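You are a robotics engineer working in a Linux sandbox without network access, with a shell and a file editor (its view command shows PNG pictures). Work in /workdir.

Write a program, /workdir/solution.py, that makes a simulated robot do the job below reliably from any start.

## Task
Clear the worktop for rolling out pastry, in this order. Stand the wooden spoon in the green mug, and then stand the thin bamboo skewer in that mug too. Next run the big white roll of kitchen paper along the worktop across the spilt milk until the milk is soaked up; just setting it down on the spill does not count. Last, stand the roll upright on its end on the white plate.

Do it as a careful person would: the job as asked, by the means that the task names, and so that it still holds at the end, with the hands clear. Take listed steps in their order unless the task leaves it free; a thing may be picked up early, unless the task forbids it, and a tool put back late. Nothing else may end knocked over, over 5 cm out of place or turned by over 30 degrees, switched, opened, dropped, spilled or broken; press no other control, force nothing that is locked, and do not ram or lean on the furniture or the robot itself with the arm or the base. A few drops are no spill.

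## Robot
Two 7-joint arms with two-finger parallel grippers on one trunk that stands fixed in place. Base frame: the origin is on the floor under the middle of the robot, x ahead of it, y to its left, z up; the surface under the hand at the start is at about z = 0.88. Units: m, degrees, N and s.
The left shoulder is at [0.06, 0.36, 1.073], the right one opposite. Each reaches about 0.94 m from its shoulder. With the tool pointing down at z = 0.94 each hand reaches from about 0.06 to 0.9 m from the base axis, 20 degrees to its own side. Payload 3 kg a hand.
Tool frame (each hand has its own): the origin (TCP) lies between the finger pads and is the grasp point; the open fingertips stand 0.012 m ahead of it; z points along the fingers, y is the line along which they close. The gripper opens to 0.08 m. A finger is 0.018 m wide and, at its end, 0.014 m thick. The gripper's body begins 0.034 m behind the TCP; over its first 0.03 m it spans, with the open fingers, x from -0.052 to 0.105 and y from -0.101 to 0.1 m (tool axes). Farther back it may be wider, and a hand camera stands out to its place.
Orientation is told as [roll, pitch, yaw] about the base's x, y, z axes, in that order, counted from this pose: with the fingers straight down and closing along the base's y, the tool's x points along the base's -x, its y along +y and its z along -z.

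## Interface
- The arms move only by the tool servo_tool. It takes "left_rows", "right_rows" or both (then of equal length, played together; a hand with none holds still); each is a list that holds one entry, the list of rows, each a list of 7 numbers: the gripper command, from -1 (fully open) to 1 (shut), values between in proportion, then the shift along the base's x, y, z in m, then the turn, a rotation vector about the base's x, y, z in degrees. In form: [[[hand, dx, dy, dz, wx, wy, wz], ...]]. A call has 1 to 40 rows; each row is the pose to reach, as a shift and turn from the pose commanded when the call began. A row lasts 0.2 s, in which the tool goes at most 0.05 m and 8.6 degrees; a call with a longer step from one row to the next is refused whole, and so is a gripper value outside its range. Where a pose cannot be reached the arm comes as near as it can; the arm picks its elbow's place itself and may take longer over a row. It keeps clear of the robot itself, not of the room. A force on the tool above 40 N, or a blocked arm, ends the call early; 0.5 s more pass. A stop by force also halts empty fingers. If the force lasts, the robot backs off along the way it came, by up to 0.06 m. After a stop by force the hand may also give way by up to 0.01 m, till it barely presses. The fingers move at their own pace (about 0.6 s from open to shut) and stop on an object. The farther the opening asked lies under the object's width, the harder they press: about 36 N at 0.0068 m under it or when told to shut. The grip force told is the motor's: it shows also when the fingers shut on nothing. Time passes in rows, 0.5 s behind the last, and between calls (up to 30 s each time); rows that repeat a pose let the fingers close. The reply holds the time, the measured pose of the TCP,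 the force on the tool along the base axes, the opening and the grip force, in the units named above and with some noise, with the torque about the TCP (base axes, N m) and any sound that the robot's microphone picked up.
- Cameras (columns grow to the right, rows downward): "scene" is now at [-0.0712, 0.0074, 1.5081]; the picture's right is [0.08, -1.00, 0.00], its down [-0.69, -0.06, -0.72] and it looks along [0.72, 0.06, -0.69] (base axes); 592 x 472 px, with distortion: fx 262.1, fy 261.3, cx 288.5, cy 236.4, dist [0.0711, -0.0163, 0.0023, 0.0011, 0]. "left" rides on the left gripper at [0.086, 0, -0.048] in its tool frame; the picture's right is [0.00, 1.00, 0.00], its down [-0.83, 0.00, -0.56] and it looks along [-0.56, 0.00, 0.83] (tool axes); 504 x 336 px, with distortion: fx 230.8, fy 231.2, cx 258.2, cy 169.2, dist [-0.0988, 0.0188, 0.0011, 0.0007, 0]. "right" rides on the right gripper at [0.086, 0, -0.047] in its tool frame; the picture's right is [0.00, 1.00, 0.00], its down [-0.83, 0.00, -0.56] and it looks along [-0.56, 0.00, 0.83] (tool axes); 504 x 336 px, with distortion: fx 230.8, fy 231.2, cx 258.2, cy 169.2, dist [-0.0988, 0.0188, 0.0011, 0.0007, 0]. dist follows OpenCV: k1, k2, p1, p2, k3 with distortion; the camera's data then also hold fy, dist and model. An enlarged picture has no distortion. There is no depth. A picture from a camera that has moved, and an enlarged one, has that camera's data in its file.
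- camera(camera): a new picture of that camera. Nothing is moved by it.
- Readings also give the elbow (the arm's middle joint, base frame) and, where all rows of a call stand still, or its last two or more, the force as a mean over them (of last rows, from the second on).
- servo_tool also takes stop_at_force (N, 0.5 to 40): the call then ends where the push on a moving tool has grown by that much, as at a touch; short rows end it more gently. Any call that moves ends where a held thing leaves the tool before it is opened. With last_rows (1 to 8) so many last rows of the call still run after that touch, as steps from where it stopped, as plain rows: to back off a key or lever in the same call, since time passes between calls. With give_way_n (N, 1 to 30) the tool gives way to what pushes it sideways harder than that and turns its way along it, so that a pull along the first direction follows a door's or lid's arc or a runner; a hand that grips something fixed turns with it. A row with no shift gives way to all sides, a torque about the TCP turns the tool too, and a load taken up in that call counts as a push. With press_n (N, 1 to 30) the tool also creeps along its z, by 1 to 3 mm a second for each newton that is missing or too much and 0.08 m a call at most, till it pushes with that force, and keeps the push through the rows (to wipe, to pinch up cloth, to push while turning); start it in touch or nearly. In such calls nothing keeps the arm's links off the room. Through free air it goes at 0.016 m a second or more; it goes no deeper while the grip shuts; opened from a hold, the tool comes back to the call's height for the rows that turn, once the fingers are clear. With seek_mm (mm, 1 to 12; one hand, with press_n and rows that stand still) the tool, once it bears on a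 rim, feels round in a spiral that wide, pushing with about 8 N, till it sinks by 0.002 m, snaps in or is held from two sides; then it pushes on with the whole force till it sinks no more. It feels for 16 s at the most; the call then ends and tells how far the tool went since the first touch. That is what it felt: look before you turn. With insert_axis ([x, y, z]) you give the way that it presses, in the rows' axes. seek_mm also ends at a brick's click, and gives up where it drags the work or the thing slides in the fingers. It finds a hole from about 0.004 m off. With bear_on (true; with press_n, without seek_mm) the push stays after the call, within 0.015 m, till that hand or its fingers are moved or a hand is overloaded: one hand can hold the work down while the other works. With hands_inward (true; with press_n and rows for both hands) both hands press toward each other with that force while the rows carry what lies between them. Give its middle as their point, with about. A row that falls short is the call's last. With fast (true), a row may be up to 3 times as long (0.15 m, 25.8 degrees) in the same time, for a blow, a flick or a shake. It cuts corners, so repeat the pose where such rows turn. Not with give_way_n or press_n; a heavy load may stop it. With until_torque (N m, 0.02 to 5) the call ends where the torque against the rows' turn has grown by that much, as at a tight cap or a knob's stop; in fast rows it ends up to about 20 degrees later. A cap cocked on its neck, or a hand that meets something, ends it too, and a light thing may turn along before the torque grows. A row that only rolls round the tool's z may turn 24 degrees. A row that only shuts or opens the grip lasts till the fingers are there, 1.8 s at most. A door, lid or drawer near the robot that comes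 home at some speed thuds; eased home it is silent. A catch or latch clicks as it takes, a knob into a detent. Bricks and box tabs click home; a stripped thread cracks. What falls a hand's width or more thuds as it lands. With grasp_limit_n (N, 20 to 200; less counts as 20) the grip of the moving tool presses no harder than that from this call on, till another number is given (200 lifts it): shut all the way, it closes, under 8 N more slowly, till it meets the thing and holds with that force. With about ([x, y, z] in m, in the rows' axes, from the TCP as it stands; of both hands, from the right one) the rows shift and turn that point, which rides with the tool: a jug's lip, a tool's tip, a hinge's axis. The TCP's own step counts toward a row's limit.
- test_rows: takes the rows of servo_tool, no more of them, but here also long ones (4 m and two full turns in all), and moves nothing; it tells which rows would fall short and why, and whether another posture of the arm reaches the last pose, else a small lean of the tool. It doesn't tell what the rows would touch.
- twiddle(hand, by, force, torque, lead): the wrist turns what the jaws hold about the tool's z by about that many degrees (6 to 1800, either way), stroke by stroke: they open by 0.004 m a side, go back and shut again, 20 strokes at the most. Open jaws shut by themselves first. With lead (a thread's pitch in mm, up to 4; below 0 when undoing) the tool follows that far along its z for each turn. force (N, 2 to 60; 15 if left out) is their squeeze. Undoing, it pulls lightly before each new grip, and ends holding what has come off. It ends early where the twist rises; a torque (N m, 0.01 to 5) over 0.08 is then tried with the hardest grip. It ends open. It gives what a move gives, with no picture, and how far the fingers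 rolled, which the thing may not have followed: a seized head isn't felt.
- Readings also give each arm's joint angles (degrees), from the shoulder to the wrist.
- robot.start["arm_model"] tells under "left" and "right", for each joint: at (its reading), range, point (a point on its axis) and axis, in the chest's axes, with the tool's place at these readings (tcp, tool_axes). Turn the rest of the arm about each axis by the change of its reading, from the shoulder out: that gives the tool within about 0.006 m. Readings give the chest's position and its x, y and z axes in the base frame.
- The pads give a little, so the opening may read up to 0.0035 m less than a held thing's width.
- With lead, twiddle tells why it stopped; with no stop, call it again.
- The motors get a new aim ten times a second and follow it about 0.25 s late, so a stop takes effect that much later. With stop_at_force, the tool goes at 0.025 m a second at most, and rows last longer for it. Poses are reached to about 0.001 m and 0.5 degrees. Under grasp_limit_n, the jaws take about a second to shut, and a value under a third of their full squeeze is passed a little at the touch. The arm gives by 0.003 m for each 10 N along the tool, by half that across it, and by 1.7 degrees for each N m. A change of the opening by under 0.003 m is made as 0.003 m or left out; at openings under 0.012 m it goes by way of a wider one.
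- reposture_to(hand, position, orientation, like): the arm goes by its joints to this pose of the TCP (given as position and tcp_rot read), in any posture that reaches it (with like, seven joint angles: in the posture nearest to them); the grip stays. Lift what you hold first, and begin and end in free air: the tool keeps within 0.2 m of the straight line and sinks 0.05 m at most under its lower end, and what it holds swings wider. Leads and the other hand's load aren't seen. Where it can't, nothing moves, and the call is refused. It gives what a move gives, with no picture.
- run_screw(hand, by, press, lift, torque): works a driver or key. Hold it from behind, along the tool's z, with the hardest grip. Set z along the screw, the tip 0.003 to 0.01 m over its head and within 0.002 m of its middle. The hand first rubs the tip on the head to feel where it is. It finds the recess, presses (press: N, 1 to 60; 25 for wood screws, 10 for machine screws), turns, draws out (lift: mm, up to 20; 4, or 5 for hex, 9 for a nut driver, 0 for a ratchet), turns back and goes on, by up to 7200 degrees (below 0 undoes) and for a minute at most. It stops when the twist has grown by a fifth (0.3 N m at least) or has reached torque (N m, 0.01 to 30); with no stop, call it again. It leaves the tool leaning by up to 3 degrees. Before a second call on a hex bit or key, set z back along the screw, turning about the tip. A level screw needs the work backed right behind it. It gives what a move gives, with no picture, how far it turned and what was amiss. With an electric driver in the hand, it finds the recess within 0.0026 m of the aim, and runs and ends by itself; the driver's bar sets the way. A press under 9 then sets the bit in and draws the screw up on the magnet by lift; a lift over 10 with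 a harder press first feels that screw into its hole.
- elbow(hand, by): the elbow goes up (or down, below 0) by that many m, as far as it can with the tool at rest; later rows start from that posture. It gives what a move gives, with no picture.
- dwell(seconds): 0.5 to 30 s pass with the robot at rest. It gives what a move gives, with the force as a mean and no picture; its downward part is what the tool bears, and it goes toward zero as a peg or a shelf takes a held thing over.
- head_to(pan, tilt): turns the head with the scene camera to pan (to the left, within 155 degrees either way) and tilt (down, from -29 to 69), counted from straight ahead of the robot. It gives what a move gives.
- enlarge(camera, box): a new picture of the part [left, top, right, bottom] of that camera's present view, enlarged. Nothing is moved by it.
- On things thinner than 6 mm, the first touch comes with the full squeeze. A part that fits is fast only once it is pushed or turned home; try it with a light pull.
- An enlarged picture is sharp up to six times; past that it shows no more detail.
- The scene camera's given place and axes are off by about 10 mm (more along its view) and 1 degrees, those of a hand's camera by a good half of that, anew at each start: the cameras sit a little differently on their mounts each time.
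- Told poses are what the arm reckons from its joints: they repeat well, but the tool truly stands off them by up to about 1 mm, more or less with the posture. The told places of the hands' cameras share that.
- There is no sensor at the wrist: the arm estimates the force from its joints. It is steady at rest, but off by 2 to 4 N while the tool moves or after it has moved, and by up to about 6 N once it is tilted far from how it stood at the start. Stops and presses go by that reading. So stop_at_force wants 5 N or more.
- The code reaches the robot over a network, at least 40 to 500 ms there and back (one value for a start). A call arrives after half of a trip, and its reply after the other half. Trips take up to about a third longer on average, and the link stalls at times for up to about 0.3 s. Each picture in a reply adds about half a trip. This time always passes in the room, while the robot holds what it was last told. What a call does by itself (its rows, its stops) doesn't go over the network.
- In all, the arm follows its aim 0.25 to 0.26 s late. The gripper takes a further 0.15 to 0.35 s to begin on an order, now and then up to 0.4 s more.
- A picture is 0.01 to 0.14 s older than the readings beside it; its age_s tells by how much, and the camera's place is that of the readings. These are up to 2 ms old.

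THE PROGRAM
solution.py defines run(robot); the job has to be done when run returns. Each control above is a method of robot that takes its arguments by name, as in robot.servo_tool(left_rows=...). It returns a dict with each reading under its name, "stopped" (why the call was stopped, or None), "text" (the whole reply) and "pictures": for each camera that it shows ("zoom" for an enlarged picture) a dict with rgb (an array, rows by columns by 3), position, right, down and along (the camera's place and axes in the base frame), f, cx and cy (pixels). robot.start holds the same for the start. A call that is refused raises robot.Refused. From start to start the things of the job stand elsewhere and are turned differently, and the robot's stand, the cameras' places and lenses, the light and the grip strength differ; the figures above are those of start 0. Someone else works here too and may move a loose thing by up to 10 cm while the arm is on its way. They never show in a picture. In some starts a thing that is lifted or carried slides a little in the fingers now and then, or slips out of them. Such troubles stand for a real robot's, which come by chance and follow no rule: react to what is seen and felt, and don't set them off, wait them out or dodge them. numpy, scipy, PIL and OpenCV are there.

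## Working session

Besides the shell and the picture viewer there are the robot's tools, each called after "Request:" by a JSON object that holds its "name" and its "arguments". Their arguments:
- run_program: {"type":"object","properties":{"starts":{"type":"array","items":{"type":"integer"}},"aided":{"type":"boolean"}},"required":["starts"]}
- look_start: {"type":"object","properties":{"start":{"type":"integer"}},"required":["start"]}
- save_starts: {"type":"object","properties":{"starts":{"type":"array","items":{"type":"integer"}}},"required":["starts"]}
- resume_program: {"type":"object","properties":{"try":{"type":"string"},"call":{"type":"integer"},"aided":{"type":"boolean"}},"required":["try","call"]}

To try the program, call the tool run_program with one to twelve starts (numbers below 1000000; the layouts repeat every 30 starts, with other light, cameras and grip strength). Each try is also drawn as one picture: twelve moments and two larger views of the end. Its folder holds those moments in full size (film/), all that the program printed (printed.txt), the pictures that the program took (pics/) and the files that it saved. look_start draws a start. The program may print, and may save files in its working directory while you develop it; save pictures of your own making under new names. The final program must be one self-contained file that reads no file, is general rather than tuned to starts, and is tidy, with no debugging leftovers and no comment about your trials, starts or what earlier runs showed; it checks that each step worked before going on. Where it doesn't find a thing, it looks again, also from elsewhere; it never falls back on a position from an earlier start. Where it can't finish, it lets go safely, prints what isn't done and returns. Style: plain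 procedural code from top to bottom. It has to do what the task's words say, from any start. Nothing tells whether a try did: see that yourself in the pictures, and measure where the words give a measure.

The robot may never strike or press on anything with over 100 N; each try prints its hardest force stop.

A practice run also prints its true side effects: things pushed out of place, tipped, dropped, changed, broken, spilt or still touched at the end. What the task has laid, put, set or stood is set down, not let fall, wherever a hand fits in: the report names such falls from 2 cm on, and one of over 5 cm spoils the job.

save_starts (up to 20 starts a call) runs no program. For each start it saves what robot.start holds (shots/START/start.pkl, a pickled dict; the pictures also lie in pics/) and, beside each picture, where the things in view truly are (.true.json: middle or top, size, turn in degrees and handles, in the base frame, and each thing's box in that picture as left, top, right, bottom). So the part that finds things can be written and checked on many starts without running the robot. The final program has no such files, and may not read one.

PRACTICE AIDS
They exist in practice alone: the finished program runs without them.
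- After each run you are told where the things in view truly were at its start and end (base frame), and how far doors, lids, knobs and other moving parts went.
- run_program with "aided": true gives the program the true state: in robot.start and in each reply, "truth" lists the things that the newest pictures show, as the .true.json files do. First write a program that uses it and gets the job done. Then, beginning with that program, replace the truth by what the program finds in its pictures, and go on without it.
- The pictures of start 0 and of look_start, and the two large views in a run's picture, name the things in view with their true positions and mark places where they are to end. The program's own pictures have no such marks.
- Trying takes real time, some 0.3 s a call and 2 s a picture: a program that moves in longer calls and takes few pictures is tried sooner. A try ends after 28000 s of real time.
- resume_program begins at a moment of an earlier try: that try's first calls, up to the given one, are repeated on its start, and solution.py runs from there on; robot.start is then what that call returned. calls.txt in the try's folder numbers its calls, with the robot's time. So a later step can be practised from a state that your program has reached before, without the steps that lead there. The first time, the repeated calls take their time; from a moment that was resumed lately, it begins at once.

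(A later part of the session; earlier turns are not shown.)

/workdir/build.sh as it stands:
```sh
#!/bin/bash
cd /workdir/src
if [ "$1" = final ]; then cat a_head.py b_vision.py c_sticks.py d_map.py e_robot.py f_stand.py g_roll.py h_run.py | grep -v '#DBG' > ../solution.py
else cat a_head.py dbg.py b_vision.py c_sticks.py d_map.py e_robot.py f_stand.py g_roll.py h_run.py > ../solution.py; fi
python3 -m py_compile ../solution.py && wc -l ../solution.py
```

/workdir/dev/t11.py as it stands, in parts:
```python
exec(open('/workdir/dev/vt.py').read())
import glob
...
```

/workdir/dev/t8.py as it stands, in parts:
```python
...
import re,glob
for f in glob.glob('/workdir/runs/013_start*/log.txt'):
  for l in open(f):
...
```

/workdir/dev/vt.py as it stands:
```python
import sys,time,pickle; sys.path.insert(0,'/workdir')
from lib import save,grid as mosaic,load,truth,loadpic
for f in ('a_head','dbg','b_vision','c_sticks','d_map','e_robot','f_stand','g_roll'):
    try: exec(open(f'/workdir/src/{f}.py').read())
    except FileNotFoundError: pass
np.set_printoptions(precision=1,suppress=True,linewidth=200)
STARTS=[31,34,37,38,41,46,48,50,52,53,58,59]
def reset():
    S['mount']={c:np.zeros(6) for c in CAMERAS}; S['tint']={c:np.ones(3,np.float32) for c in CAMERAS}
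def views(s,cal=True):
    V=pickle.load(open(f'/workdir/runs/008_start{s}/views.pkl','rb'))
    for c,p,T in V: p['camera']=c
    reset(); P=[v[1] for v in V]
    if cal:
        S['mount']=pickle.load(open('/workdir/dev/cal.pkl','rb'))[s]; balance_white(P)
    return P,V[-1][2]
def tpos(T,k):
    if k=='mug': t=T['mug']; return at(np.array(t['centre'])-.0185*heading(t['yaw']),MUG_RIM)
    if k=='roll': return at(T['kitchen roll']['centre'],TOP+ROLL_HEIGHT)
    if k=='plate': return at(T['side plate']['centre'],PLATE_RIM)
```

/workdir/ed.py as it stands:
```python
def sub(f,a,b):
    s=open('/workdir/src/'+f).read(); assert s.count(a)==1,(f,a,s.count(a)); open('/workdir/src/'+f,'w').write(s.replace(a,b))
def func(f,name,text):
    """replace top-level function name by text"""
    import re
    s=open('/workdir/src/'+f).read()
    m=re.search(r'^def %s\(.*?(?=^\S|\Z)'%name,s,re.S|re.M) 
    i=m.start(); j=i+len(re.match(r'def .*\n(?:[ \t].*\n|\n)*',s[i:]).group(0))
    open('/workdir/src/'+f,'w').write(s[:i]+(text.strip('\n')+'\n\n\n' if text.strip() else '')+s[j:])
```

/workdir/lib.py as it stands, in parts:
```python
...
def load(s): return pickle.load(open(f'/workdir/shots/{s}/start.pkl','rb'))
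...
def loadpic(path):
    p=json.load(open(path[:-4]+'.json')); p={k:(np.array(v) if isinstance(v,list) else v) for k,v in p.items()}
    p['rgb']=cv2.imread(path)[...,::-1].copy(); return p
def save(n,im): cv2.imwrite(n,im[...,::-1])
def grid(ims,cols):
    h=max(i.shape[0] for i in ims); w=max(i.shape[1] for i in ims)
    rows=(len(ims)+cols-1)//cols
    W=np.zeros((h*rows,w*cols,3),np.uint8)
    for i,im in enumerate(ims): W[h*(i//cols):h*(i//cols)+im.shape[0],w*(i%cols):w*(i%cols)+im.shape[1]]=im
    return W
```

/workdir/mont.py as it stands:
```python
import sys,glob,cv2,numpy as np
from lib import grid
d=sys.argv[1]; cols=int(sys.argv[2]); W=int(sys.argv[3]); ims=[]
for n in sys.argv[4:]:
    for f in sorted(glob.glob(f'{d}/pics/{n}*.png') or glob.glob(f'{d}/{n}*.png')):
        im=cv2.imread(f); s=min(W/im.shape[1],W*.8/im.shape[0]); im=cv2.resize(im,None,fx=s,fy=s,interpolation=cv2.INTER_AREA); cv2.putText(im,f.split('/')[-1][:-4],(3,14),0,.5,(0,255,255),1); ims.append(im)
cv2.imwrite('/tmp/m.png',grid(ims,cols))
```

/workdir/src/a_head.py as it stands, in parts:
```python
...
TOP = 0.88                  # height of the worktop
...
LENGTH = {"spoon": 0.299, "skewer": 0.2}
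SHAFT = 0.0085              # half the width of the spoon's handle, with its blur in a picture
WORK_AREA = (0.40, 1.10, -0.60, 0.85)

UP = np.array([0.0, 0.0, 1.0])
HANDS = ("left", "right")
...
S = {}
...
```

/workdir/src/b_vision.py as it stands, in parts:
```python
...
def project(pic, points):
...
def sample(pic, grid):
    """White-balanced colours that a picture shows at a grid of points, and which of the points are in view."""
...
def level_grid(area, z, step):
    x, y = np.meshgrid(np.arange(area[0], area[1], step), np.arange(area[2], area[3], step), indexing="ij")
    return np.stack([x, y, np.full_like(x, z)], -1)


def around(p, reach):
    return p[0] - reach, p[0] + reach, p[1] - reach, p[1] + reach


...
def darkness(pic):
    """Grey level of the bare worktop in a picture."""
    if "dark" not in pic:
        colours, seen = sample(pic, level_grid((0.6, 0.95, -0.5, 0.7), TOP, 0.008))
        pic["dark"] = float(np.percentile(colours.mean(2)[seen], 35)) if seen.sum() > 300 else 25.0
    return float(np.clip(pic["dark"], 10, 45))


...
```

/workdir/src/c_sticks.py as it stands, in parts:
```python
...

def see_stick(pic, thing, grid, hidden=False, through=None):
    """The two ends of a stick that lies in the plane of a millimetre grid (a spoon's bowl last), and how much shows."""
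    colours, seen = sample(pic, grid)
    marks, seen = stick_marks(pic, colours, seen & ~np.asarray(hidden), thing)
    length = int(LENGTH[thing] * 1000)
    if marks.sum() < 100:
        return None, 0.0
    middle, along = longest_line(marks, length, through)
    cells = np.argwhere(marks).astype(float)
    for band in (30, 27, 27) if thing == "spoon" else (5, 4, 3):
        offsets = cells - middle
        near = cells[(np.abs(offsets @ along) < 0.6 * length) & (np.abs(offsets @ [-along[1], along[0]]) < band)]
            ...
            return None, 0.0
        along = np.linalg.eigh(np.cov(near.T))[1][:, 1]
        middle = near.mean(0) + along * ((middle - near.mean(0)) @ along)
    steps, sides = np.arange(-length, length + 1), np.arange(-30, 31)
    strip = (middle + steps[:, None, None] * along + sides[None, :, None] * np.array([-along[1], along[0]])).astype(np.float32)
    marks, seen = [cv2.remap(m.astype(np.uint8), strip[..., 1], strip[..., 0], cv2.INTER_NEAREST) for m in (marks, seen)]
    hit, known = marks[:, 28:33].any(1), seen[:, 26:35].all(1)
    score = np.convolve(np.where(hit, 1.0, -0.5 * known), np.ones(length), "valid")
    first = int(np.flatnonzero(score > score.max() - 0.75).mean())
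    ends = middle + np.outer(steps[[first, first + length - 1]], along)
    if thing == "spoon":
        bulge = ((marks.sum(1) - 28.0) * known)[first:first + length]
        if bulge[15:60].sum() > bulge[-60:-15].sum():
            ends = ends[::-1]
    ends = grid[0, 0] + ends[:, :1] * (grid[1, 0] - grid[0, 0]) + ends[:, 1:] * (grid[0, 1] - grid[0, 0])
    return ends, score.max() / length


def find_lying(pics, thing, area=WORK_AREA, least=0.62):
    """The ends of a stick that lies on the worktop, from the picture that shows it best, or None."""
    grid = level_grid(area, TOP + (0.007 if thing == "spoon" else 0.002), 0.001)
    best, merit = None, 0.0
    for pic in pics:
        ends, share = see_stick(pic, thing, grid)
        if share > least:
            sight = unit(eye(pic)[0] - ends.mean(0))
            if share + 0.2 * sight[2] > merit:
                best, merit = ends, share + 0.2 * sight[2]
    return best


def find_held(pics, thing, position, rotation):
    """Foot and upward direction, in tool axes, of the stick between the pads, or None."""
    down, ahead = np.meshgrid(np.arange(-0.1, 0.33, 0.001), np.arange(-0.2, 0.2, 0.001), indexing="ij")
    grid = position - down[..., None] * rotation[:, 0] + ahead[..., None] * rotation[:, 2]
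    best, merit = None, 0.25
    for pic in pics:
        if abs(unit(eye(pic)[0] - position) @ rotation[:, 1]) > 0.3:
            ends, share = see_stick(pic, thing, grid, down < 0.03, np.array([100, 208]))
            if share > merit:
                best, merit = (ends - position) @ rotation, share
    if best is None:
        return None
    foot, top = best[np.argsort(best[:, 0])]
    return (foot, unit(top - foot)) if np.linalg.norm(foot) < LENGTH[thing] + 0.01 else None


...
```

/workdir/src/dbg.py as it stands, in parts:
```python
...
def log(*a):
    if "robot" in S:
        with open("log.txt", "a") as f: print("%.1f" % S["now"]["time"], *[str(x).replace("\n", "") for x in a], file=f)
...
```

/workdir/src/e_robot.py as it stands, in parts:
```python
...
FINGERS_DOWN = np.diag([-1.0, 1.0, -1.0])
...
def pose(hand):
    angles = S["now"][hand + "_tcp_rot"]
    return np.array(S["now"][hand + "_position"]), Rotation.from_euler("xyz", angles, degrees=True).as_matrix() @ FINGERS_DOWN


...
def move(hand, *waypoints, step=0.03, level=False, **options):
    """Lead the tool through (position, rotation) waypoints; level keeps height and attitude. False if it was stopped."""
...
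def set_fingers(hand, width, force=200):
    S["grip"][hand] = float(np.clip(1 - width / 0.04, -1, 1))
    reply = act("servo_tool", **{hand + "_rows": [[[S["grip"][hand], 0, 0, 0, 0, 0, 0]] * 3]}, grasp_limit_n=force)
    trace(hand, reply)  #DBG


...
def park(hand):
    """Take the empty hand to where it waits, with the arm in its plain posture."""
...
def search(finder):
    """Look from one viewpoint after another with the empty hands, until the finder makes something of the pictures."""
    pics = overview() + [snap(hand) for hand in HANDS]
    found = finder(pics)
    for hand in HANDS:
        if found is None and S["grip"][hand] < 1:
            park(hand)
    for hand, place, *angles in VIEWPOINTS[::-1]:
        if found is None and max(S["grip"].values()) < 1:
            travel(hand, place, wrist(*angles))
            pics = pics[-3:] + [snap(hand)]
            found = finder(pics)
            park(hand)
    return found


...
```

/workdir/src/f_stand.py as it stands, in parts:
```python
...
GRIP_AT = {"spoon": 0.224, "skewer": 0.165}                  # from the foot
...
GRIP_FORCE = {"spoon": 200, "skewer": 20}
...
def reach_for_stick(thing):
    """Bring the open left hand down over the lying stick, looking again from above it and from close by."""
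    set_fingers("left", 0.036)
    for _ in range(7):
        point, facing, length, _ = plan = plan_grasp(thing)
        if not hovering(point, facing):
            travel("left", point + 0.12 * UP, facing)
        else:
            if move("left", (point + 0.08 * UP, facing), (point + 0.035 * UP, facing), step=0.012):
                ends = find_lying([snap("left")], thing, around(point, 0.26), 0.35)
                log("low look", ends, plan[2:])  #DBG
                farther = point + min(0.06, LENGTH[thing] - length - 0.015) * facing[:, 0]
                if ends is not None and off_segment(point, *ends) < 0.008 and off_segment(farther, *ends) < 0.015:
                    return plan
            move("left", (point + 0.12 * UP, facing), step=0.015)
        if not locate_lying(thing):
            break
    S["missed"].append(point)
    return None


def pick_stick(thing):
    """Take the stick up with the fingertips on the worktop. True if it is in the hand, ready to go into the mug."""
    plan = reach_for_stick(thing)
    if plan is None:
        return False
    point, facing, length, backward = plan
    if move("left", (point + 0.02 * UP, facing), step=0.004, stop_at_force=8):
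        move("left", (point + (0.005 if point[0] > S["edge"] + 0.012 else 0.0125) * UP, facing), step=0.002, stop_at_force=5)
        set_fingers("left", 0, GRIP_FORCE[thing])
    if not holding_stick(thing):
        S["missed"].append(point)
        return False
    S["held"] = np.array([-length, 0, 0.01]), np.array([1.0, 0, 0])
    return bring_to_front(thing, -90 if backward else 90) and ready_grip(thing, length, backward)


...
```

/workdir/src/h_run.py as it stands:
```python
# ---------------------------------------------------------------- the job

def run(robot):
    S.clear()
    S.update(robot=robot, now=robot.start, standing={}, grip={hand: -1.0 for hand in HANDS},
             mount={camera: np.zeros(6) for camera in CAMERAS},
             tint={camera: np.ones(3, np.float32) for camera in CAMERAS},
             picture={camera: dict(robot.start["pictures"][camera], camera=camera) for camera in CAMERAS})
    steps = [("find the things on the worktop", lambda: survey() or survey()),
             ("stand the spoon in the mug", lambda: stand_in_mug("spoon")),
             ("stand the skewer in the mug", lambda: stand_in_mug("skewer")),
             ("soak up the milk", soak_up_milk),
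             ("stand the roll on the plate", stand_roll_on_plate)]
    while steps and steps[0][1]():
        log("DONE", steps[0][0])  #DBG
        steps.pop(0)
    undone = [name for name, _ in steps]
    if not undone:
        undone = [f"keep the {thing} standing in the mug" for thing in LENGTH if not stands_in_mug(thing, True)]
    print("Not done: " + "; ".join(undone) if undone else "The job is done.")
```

```bash
cd /workdir && cat > dev/mkheld.py <<'EOF'
exec(open('/workdir/dev/vt.py').read())
import glob,re,os
D=[]
for d in sorted(glob.glob('/workdir/runs/01[3-5]_start*')):
    st=sorted(glob.glob(d+'/stand_*.pkl'))
    if not st: continue
    _,_,mount,tint=pickle.load(open(st[0],'rb'))
    calls=[l.split() for l in open(d+'/calls.txt')]
    calls=[(float(c[1]),c[3]) for c in calls if len(c)>3 and c[0].isdigit()]
    zooms=sorted(glob.glob(d+'/pics/*_zoom.png')); idx=[i for i,c in enumerate(calls) if c[1]=='enlarge']
    if len(zooms)!=len(idx): print('skip',d,len(zooms),len(idx)); continue
    whole=loadpic(d+'/pics/000_scene.png'); whole['camera']='scene'; S['mount'],S['tint']=mount,tint; dark=darkness(whole)
    for l in open(d+'/log.txt'):
        w=l.split()
        if w[1]=='l':
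            v=re.findall(r'\[([^\]]*)\]',l); P=np.array(eval(v[0])); A=eval(v[1])
        if w[1]=='held':
            t=float(w[0]); i=next(i for i,c in enumerate(calls) if c[0]>=t-0.051 and c[1]=='enlarge')
            while i+1<len(calls) and calls[i+1][1] in('enlarge','camera'): i+=1
            while calls[i][1]!='enlarge': i-=1
            p=loadpic(zooms[idx.index(i)]); p['camera']='scene'; p['dark']=dark
            R=Rotation.from_euler('xyz',A,degrees=True).as_matrix()@FINGERS_DOWN
            m=re.search(r'\[\s*(-?[0-9.]+)',l)
            D.append((d.split('/')[-1],t,w[2],p,P,R,mount,tint,float(m.group(1)) if m else None,zooms[idx.index(i)]))
pickle.dump(D,open('/workdir/dev/held.pkl','wb')); print(len(D))
EOF
python3 dev/mkheld.py
cat > dev/t12.py <<'EOF'
exec(open('/workdir/dev/vt.py').read())
D=pickle.load(open('/workdir/dev/held.pkl','rb'))
last=None
for d,t,thing,p,P,R,S['mount'],S['tint'],old,f in D:
    if (d,thing)!=last: print('\n',d,thing,end=': '); last=(d,thing); S['held']=np.array([-GRIP_AT[thing],0,.01]),np.array([1.,0,0])
    h=find_held([p],thing,P,R)
    if h is not None: S['held']=h
    print('%s/%s'%(None if old is None else round(-1000*old),None if h is None else '%d(%d)'%(round(-1000*h[0][0]),round(np.degrees(h[1][2])))),end=' ')
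EOF
sed -i 's/grid, down < 0.03, np.array/grid, np.abs(down) < 0.02, np.array/' src/c_sticks.py; time python3 dev/t12.py
```

```text
156

 013_start37 spoon: 211/209(-19) 210/210(-19) 
 013_start37 skewer: 168/165(0) 168/166(0) 
 013_start58 spoon: 216/216(-6) 223/223(-5) 
 013_start58 skewer: 166/164(0) 166/164(0) 
 013_start61 spoon: 212/212(0) 219/219(0) 
 013_start61 skewer: 166/163(0) 167/164(0) 
 013_start62 spoon: 208/209(-10) 218/218(-10) 
 013_start62 skewer: 169/166(0) 173/167(0) 
 014_start67 spoon: 220/219(-3) 221/221(-3) 
 014_start67 skewer: 168/167(0) 167/164(0) 
 014_start69 spoon: 216/216(-10) 232/230(-10) 231/230(-10) 
 014_start69 skewer: 171/168(0) 171/169(0) 
 014_start70 spoon: 216/216(0) 220/220(0) 
 014_start70 skewer: 168/165(0) 167/164(0) 
 014_start72 spoon: 212/212(0) 219/219(0) 
 014_start72 skewer: 167/164(0) 184/164(0) 167/164(0) 167/164(0) 
 014_start73 spoon: 213/213(0) 222/222(0) 
 014_start73 skewer: 170/167(0) 174/166(0) 
 014_start74 spoon: 217/217(1) 223/223(1) 
 014_start74 skewer: 167/164(0) 167/164(0) 
 014_start75 spoon: 207/208(-14) 216/216(-14) 
 014_start75 skewer: 168/165(0) 168/165(0) 
 014_start76 spoon: 204/205(-4) 213/213(-3) 
 014_start76 skewer: 168/168(-1) 183/164(0) 167/164(0) 168/165(0) 
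 014_start77 spoon: 218/219(0) 219/220(-1) 
 014_start77 skewer: 168/170(0) 188/164(0) 167/164(0) 188/164(0) 167/164(0) 173/167(0) 
 015_start71 spoon: 219/219(0) 221/221(1) 
 015_start71 skewer: 170/166(0) 208/166(0) 169/167(0) 168/166(0) 
 015_start78 spoon: 220/220(0) 225/225(0) 
 015_start78 skewer: 170/171(0) 169/167(0) 
 015_start79 spoon: 219/219(1) 226/226(1) 
 015_start79 skewer: 158/156(0) 159/156(0) 
 015_start80 spoon: 219/220(1) 224/224(1) 
 015_start80 skewer: 168/165(0) 187/164(0) 167/164(0) 187/164(0) 167/164(0) 186/164(0) 166/163(0) 182/162(-1) 165/162(-1) 186/163(-1) 165/162(0) 186/162(-1) 166/163(0) 182/162(0) 165/162(0) 186/162(0) 166/163(0) 187/163(0) 167/164(0) 185/162(0) 166/163(0) 183/162(0) 166/163(0) 183/163(0) 166/163(0) 186/163(0) 166/163(0) 187/163(0) 166/163(0) 184/163(0) 166/163(0) 185/162(0) 165/162(0) 185/162(0) 165/162(0) 184/162(0) 166/163(0) 184/163(0) 165/163(0) 187/163(0) 166/163(0) 166/163(0) 
 015_start81 spoon: 216/218(-2) 222/222(-2) 
 015_start81 skewer: 166/164(0) 166/164(0) 
 015_start82 spoon: 221/220(1) 226/226(2) 
 015_start82 skewer: 169/167(0) 169/166(0) 
 015_start83 spoon: 218/217(6) 225/224(6) 
 015_start83 skewer: 170/167(0) 170/167(0) 
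 015_start84 spoon: 222/220(-1) 220/219(0) 
 015_start84 skewer: 167/172(0) 170/166(0) 
 015_start85 spoon: 194/192(-28) 193/193(-28) 
 015_start85 skewer: 167/171(0) 165/163(0) 
 015_start86 spoon: 219/219(0) 224/224(0) 
 015_start86 skewer: 166/164(0) 168/165(0) 
 015_start87 spoon: 211/211(-2) 222/222(-2) 
 015_start87 skewer: 168/165(0) 167/164(0) 
 015_start89 spoon: 216/217(-3) 224/225(-3) 
 015_start89 skewer: 169/166(0) 188/168(0) 209/165(0) None/165(0) 170/167(0) 189/170(0) 193/193(0) 
real	0m8.641s
user	0m7.777s
sys	0m1.221s
```

```bash
cd /workdir && python3 - <<'EOF'
import pickle
D=pickle.load(open('dev/held.pkl','rb'))
print([ (d[1],d[-1]) for d in D if d[0]=='015_start89'])
EOF
./lg 015 89 205 232; python3 mont.py runs/015_start89 3 520 146_zoom 151_zoom 155_zoom
```

```text
[(86.0, '/workdir/runs/015_start89/pics/051_zoom.png'), (89.9, '/workdir/runs/015_start89/pics/055_zoom.png'), (151.1, '/workdir/runs/015_start89/pics/102_zoom.png'), (155.7, '/workdir/runs/015_start89/pics/106_zoom.png'), (157.4, '/workdir/runs/015_start89/pics/110_zoom.png'), (159.2, '/workdir/runs/015_start89/pics/115_zoom.png'), (210.0, '/workdir/runs/015_start89/pics/146_zoom.png'), (214.4, '/workdir/runs/015_start89/pics/151_zoom.png'), (216.2, '/workdir/runs/015_start89/pics/155_zoom.png')]
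210.0 locate mug [0.7815 0.1019 0.975 ] 0.2
210.0 held skewer (([-0.17 , 0. , 0.0124]),([1. ,0. ,0.0026]))
214.4 locate mug [0.7815 0.1018 0.975 ] 0.1
214.4 held skewer (([-0.189 , 0. , 0.0135]),([ 1. ,-0. ,-0.0006]))
216.2 locate mug [0.7815 0.1016 0.975 ] 0.2
216.2 held skewer (([-0.1933,-0. , 0.0124]),([1. ,0. ,0.0024]))
220.7 locate mug [0.7816 0.1016 0.975 ] 0.1
225.3 foot [-0.0158 -0.0231 0.0037] lean 8 yaw 120.29613551910721
225.3 attempt skewer True True
229.2 locate mug [0.7815 0.1023 0.975 ] 0.7
229.2 standing spoon [0.8586 0.9339 0.9985]
229.2 standing skewer [-0.0002 0.1518 0.4839]
229.2 stands skewer [[-0.032 0.01 0.884 ] [ 0.0305 -0.0696 1.0565]]
```

View /tmp/m.png

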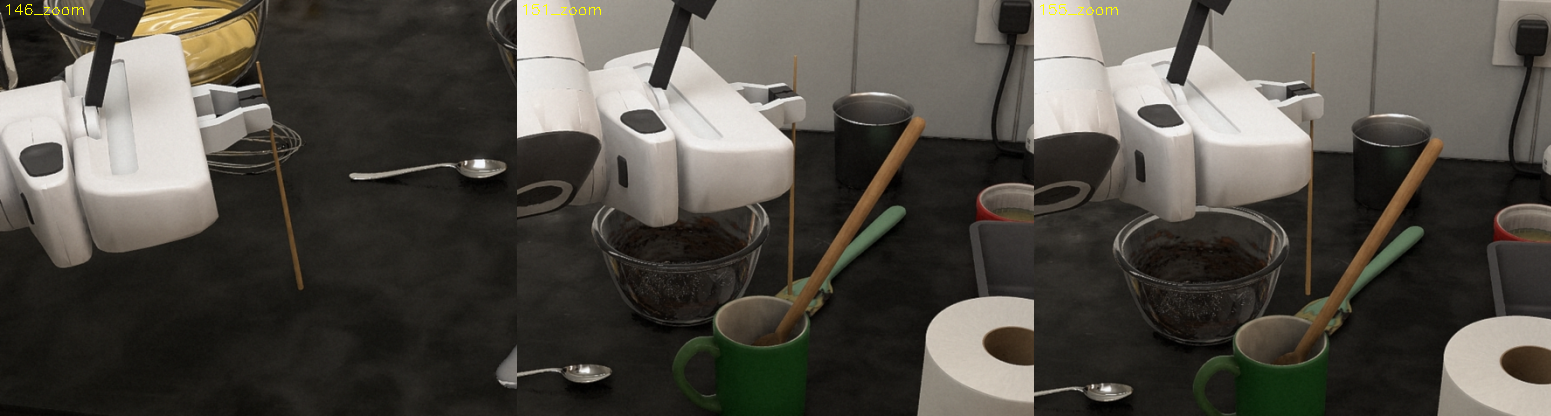

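```bash
cd /workdir && cat > /tmp/e.py <<'EOF'
from ed import *
sub('c_sticks.py','''def see_stick(pic, thing, grid, hidden=False, through=None):
    """The two ends of a stick that lies in the plane of a millimetre grid (a spoon's bowl last), and how much shows."""
    colours, seen = sample(pic, grid)
''','''def see_stick(pic, thing, grid, through=None, expected=None, hidden=False):
    """The two ends of a stick that lies in the plane of a millimetre grid (a spoon's bowl last), and how much shows.

    Where given, it has to pass through one point, and in doubt its middle is taken to be at the expected one."""
    corner, axes = grid[0, 0], np.array([grid[1, 0], grid[0, 1]]) - grid[0, 0]
    through, expected = [None if point is None else 1e6 * axes @ (point - corner) for point in (through, expected)]
    colours, seen = sample(pic, grid)
''')
sub('c_sticks.py','''    first = int(np.flatnonzero(score > score.max() - 0.75).mean())
''','''    merit = score if expected is None else score - 0.6 * np.abs(steps[:len(score)] + length / 2 - (expected - middle) @ along)
    first = int(np.flatnonzero(merit > merit.max() - 0.75).mean())
''')
sub('c_sticks.py','''    ends = grid[0, 0] + ends[:, :1] * (grid[1, 0] - grid[0, 0]) + ends[:, 1:] * (grid[0, 1] - grid[0, 0])
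    return ends, score.max() / length
''','''    return corner + ends @ axes, score[first] / length
''')
sub('c_sticks.py','def find_lying(pics, thing, area=WORK_AREA, least=0.62):','def find_lying(pics, thing, area=WORK_AREA, least=0.62, through=None):')
sub('c_sticks.py','ends, share = see_stick(pic, thing, grid)\n','ends, share = see_stick(pic, thing, grid, through)\n')
sub('c_sticks.py','''    best, merit = None, 0.25
''','''    grip, middle = position + 0.008 * rotation[:, 2], position + rotation @ (S["held"][0] + LENGTH[thing] / 2 * S["held"][1])
    best, merit = None, 0.25
''')
sub('c_sticks.py','see_stick(pic, thing, grid, np.abs(down) < 0.02, np.array([100, 208]))','see_stick(pic, thing, grid, grip, middle, np.abs(down) < 0.016)')
sub('f_stand.py','around(point, 0.26), 0.35)','around(point, 0.26), 0.35, point)')
sub('f_stand.py','''    if move("left", (point + 0.02 * UP, facing), step=0.004, stop_at_force=8):
        move("left", (point + (0.005 if point[0] > S["edge"] + 0.012 else 0.0125) * UP, facing), step=0.002, stop_at_force=5)
        set_fingers("left", 0, GRIP_FORCE[thing])
''','''    if move("left", (point + 0.017 * UP, facing), step=0.004, stop_at_force=8):
        for _ in range(2):
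            if pose("left")[0][2] > TOP + 0.0135:
                depth = 0.008 if point[0] > S["edge"] + 0.012 else 0.0125
                move("left", (point + depth * UP, facing), step=0.001, stop_at_force=5)
        set_fingers("left", 0, GRIP_FORCE[thing])
''')
EOF
python3 /tmp/e.py && python3 dev/t12.py | cut -c1-150
```

```text
 013_start37 spoon: 211/208(-19) 210/209(-19) 
 013_start37 skewer: 168/165(0) 168/165(0) 
 013_start58 spoon: 216/219(-5) 223/222(-5) 
 013_start58 skewer: 166/165(0) 166/165(0) 
 013_start61 spoon: 212/221(0) 219/220(0) 
 013_start61 skewer: 166/165(0) 167/165(0) 
 013_start62 spoon: 208/216(-10) 218/217(-10) 
 013_start62 skewer: 169/165(0) 173/165(0) 
 014_start67 spoon: 220/219(-3) 221/220(-3) 
 014_start67 skewer: 168/167(0) 167/166(0) 
 014_start69 spoon: 216/217(-10) 232/230(-10) 231/230(-10) 
 014_start69 skewer: 171/167(0) 171/168(0) 
 014_start70 spoon: 216/220(0) 220/220(0) 
 014_start70 skewer: 168/165(0) 167/165(0) 
 014_start72 spoon: 212/220(0) 219/219(0) 
 014_start72 skewer: 167/165(0) 184/165(0) 167/165(0) 167/165(0) 
 014_start73 spoon: 213/219(0) 222/221(0) 
 014_start73 skewer: 170/165(0) 174/165(0) 
 014_start74 spoon: 217/220(1) 223/222(1) 
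 014_start74 skewer: 167/165(0) 167/165(0) 
 014_start75 spoon: 207/210(-14) 216/215(-14) 
 014_start75 skewer: 168/165(0) 168/165(0) 
 014_start76 spoon: 204/216(-4) 213/215(-3) 
 014_start76 skewer: 168/168(0) 183/166(0) 167/166(0) 168/167(0) 
 014_start77 spoon: 218/221(0) 219/220(-1) 
 014_start77 skewer: 168/168(0) 188/165(0) 167/165(0) 188/165(0) 167/165(0) 173/165(0) 
 015_start71 spoon: 219/221(0) 221/221(1) 
 015_start71 skewer: 170/165(0) 208/165(0) 169/166(0) 168/166(0) 
 015_start78 spoon: 220/221(0) 225/224(0) 
 015_start78 skewer: 170/168(0) 169/168(0) 
 015_start79 spoon: 219/221(1) 226/225(1) 
 015_start79 skewer: 158/157(0) 159/157(0) 
 015_start80 spoon: 219/222(1) 224/223(1) 
 015_start80 skewer: 168/165(0) 187/165(0) 167/165(0) 187/165(0) 167/165(0) 186/165(0) 166/165(0) 182/164(0) 165/164(-1) 186/164(-1) 165/164(0) 186/16
 015_start81 spoon: 216/220(-2) 222/221(-2) 
 015_start81 skewer: 166/165(0) 166/165(0) 
 015_start82 spoon: 221/224(1) 226/225(2) 
 015_start82 skewer: 169/167(0) 169/167(0) 
 015_start83 spoon: 218/219(6) 225/223(6) 
 015_start83 skewer: 170/166(0) 170/166(0) 
 015_start84 spoon: 222/222(-1) 220/220(0) 
 015_start84 skewer: 167/167(0) 170/168(0) 
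 015_start85 spoon: 194/191(-28) 193/192(-28) 
 015_start85 skewer: 167/167(0) 165/164(0) 
 015_start86 spoon: 219/220(0) 224/223(0) 
 015_start86 skewer: 166/165(0) 168/165(0) 
 015_start87 spoon: 211/217(-2) 222/221(-2) 
 015_start87 skewer: 168/165(0) 167/165(0) 
 015_start89 spoon: 216/219(-3) 224/224(-3) 
 015_start89 skewer: 169/165(0) 188/165(0) 209/165(0) None/165(0) 170/166(0) 189/166(0) 193/166(0) 
```

```bash
cd /workdir && cat > dev/t13.py <<'EOF'
exec(open('/workdir/dev/vt.py').read())
import glob
np.set_printoptions(precision=3)
d='/workdir/runs/015_start82'
pics,mug,S['mount'],S['tint']=pickle.load(open(sorted(glob.glob(d+'/stand_skewer*'))[-1],'rb'))
zs=sorted(glob.glob(d+'/pics/*_zoom.png'))[-2:]
whole=loadpic(d+'/pics/000_scene.png'); whole['camera']='scene'
ims=[]
for p in [dict(loadpic(z),camera='scene',dark=darkness(whole)) for z in zs]+pics[1:]:
    grid=level_grid(WORK_AREA,TOP+.002,.001); e,s=see_stick(p,'skewer',grid); print(p['camera'],e,s)
    im=p['rgb'].copy()
    if e is not None:
        for q in project(p,e).astype(int): cv2.circle(im,tuple(map(int,q)),5,(255,0,0),1)
    ims.append(im)
save('/tmp/m.png',mosaic(ims,2))
EOF
python3 dev/t13.py
```

```text
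scene [[1.11  0.874 0.882]
 [0.945 0.762 0.882]] 0.665
scene [[1.172 0.152 0.882]
 [1.004 0.045 0.882]] -0.2025
left [[1.12  0.516 0.882]
 [0.925 0.477 0.882]] -0.16
right [[ 0.682 -0.234  0.882]
 [ 0.499 -0.155  0.882]] -0.275
```

View /tmp/m.png

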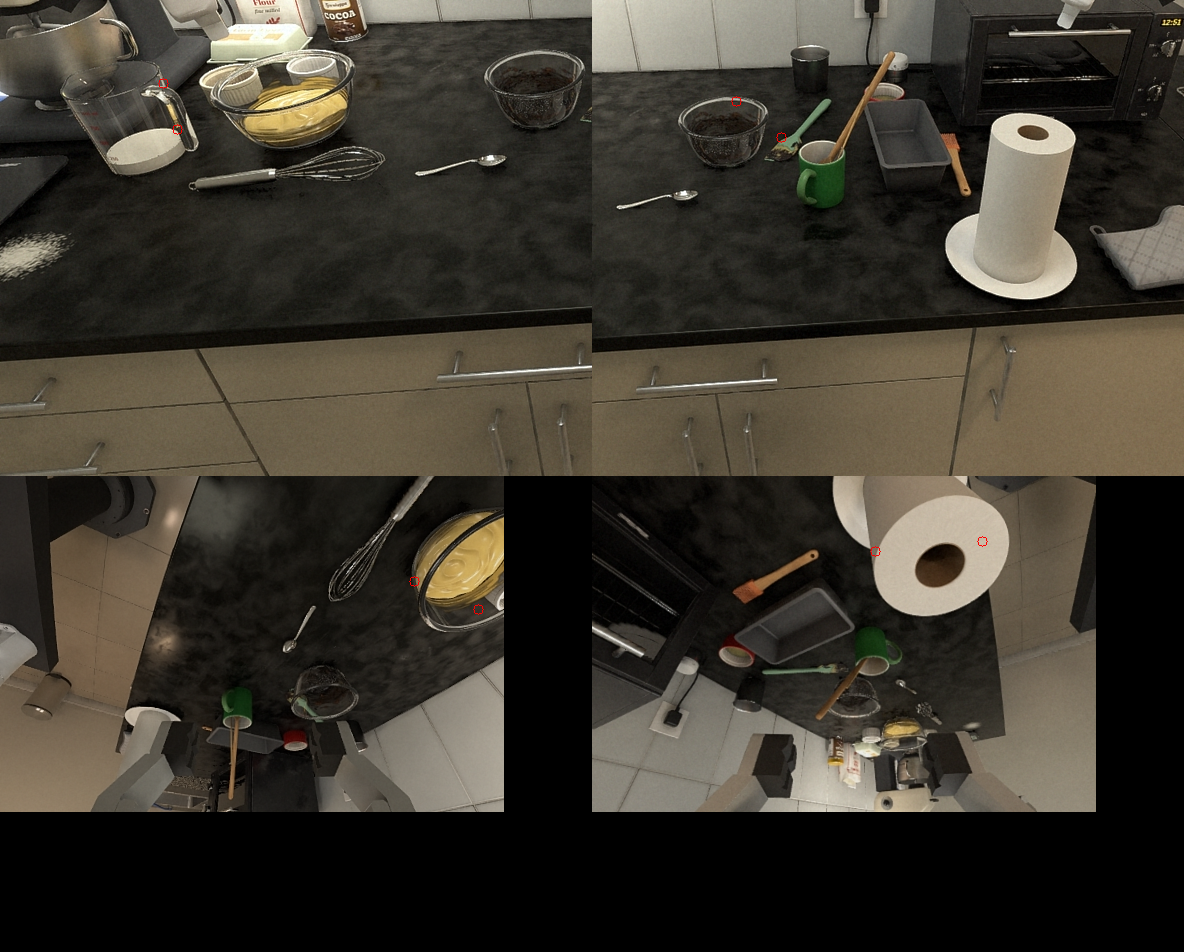

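```bash
cd /workdir && cat > /tmp/e.py <<'EOF'
from ed import *
sub('a_head.py','WORK_AREA = (0.40, 1.10, -0.60, 0.85)\n','WORK_AREA = (0.40, 1.10, -0.60, 0.85)       # x from, x to, y from, y to\nWITHIN_REACH = (0.42, 0.98, -0.50, 0.85)\n')
sub('c_sticks.py','def find_lying(pics, thing, area=WORK_AREA,','def find_lying(pics, thing, area=WITHIN_REACH,')
EOF
python3 /tmp/e.py; python3 - <<'EOF'
import glob,re,numpy as np
for d in sorted(glob.glob('runs/01[1-5]_start*')):
    L=open(d+'/log.txt').read().split('\n'); pos={}; out=[]
    for l in L:
        if ' survey ' in l:
            for k in('spoon','skewer'):
                m=re.search("'%s': array\\(\\[\\[(.*?)\\]\\]"%k,l)
                if m: pos[k]=np.array([float(x) for x in re.findall(r'-?\d+\.\d*',m.group(1))]).reshape(2,3).mean(0)
        m=re.match(r'(\S+) lying (\w+) \[\[(.*)\]\]',l)
        if m and m.group(2) in pos:
            p=np.array([float(x) for x in re.findall(r'-?\d+\.\d*',m.group(3))]).reshape(2,3).mean(0)
            if np.linalg.norm(p-pos[m.group(2)])>.012: out.append((m.group(1),m.group(2),round(np.linalg.norm(p-pos[m.group(2)]),3)))
            pos[m.group(2)]=p
        m=re.match(r'(\S+) attempt (\w+)',l)
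        if m: pos.pop(m.group(2),None)
        m=re.match(r'(\S+) locate (\w+) .* ([0-9.]+)$',l)
        if m and float(m.group(3))>9: out.append((m.group(1),m.group(2),m.group(3)))
    if out: print(d,out)
EOF
```

```text
runs/011_start31 [('128.0', 'skewer', np.float64(0.056))]
runs/011_start58 [('294.9', 'roll', '20.5')]
runs/012_start61 [('154.5', 'skewer', np.float64(0.205))]
runs/012_start63 [('82.6', 'mug', '66.1'), ('152.6', 'mug', '65.8'), ('182.4', 'mug', '65.5'), ('251.1', 'mug', '65.9'), ('276.0', 'mug', '65.8'), ('345.5', 'mug', '64.7'), ('370.3', 'mug', '64.9'), ('439.4', 'mug', '65.3'), ('464.2', 'mug', '65.2'), ('533.4', 'mug', '65.4'), ('558.6', 'mug', '65.0'), ('627.9', 'mug', '65.3')]
runs/012_start66 [('78.9', 'spoon', np.float64(0.093))]
runs/013_start37 [('150.8', 'skewer', np.float64(0.099))]
runs/013_start58 [('342.7', 'roll', '24.2')]
runs/014_start70 [('69.7', 'spoon', np.float64(0.102))]
runs/014_start77 [('72.6', 'spoon', np.float64(0.05))]
runs/015_start71 [('137.9', 'skewer', np.float64(0.069))]
runs/015_start78 [('136.5', 'skewer', np.float64(0.098))]
runs/015_start81 [('165.8', 'skewer', np.float64(0.1))]
runs/015_start83 [('138.1', 'skewer', np.float64(0.08))]
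runs/015_start85 [('133.9', 'skewer', np.float64(0.056))]
runs/015_start89 [('126.2', 'skewer', np.float64(0.057))]
```

```bash
cd /workdir && for d in runs/01[0-5]_start*; do awk -v d=$d '/DONE/{n++} /left the tool/{printf "%s step%d t=%s z=%s | ", d, n, $1, $5} END{}' $d/log.txt; done | tr '|' '\n'; ./lg 013 58 300 350 all | cut -c1-200 | tail -32
```

```text
runs/011_start37 step2 t=218.9 z=1.1785] 
 runs/012_start37 step1 t=73.4 z=1.0095] 
 runs/012_start37 step1 t=97.3 z=0.9245] 
 runs/012_start37 step1 t=131.5 z=1.0107] 
 runs/012_start37 step1 t=169.6 z=1.1947] 
 runs/012_start62 step1 t=74.8 z=1.0102] 
 runs/012_start62 step2 t=175.7 z=1.1027] 
 runs/013_start37 step2 t=171.2 z=1.0955] 
 runs/013_start58 step2 t=139.7 z=1.0817] 
 runs/015_start86 step2 t=146.2 z=0.9521] 
 runs/015_start87 step2 t=146.5 z=1.1242] 
 304.7 l [0.6005,0.4199,1.2404] [0.1,-10.1,-59.8] F [0.3,2.8,0.0] op 0.0516 0.0 q [2,-6,-11,101,8,80,-70] 
304.7 locate roll [ 0.632 -0.1032 1.11 ] 0.1
304.7 milk left cm2 0.0 unseen 0
304.7 DONE soak up the milk
307.0 r [0.6603,-0.3602,1.2696] [-0.1,-14.9,59.9] F [-0.5,-0.2,2.4] op 0.0525 0.0 q [17,4,-22,87,15,83,-66] 
312.1 r [0.5979,-0.1186,1.16] [-0.1,-0.1,-65.6] F [-0.5,-1.6,0.9] op 0.0525 0.1 q [36,5,-12,99,1,76,89] 
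312.9 r [0.5979,-0.1185,1.1601] [-0.1,-0.1,-66.1] F [-0.7,-1.4,0.5] op 0.0525 0.1 q [36,5,-12,99,1,76,90] 
312.9 locate roll [ 0.6323 -0.1015 1.11 ] 1.7
314.8 r [0.5981,-0.1166,1.1301] [0.0,0.4,-66.1] F [0.2,-0.7,1.2] op 0.0525 0.1 q [36,6,-12,103,2,72,89] 
318.0 r [0.5983,-0.1175,1.0837] [0.2,-0.1,-65.6] F [1.5,-0.1,2.1] op 0.0525 0.1 q [36,7,-12,108,1,65,89] 
320.3 r [0.5975,-0.1172,1.0842] [0.2,-0.1,-65.5] F [2.4,-0.3,2.4] op 0.0305 23.8 q [36,7,-12,108,1,65,89] 
321.9 r [0.5983,-0.1173,1.1213] [0.1,-0.1,-65.4] F [1.6,-2.0,-0.9] op 0.0306 24.0 q [35,6,-12,104,1,70,89] 
326.9 r [0.7955,-0.371,1.1238] [6.1,-0.5,-65.4] F [1.8,-0.4,1.0] op 0.0295 21.0 q [13,33,-22,67,15,76,58] 
328.4 r [0.8303,-0.4189,1.121] [7.1,0.1,-65.8] F [-0.3,-0.1,-0.2] op 0.0296 21.4 q [5,44,-20,48,18,83,55] 
328.4 locate plate [ 0.8867 -0.3929 0.9 ] 0.8
331.8 r [0.8299,-0.4187,1.0917] [7.1,0.0,-65.8] F [0.5,-0.8,2.1] op 0.0296 21.6 q [6,43,-20,55,18,78,55] stopped in row 13 (right hand): FORCE 
333.4 r [0.8311,-0.4188,1.0919] [7.1,0.0,-65.8] F [0.9,-0.2,1.9] op 0.0517 0.1 q [6,43,-20,55,18,78,55] 
335.3 r [0.8256,-0.4207,1.137] [7.1,0.0,-65.8] F [0.0,-0.8,1.6] op 0.0516 0.1 q [4,44,-20,47,18,85,56] 
336.7 r [0.8103,-0.4199,1.1681] [7.1,0.0,-65.8] F [1.4,-2.6,2.4] op 0.0516 0.1 q [5,40,-20,49,17,87,56] 
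341.7 r [0.6601,-0.3608,1.2698] [0.0,-14.8,60.4] F [2.3,-1.5,2.2] op 0.0516 0.0 q [6,4,-10,87,14,83,-66] 
342.7 r [0.6603,-0.3596,1.2694] [0.1,-14.8,59.7] F [2.1,-1.4,2.6] op 0.0516 0.1 q [6,4,-10,87,14,83,-65] 
342.7 locate plate [ 0.887 -0.393 0.9 ] 0.2
342.7 locate roll [ 0.8821 -0.3872 1.116 ] 24.2
342.7 DONE stand the roll on the plate
342.7 locate mug [0.8012 0.114 0.975 ] 0.4
342.7 standing spoon [0.8973 0.9979 1. ]
342.7 stands spoon [[-0.014 0.025 0.884 ] [ 0.0692 -0.1122 1.1363]]
342.7 standing skewer [-0.0055 0.1607 0.1756]
342.7 stands skewer [[-0.032 0.007 0.884 ] [ 0.0364 -0.067 1.0568]]
```

```bash
cd /workdir && cat > /tmp/e.py <<'EOF'
from ed import *
sub('h_run.py','''    undone = [name for name, _ in steps]
''','''    for hand in HANDS:
        park(hand)
    undone = [name for name, _ in steps]
''')
EOF
python3 /tmp/e.py && ./build.sh
```

```text
1231 ../solution.py
```

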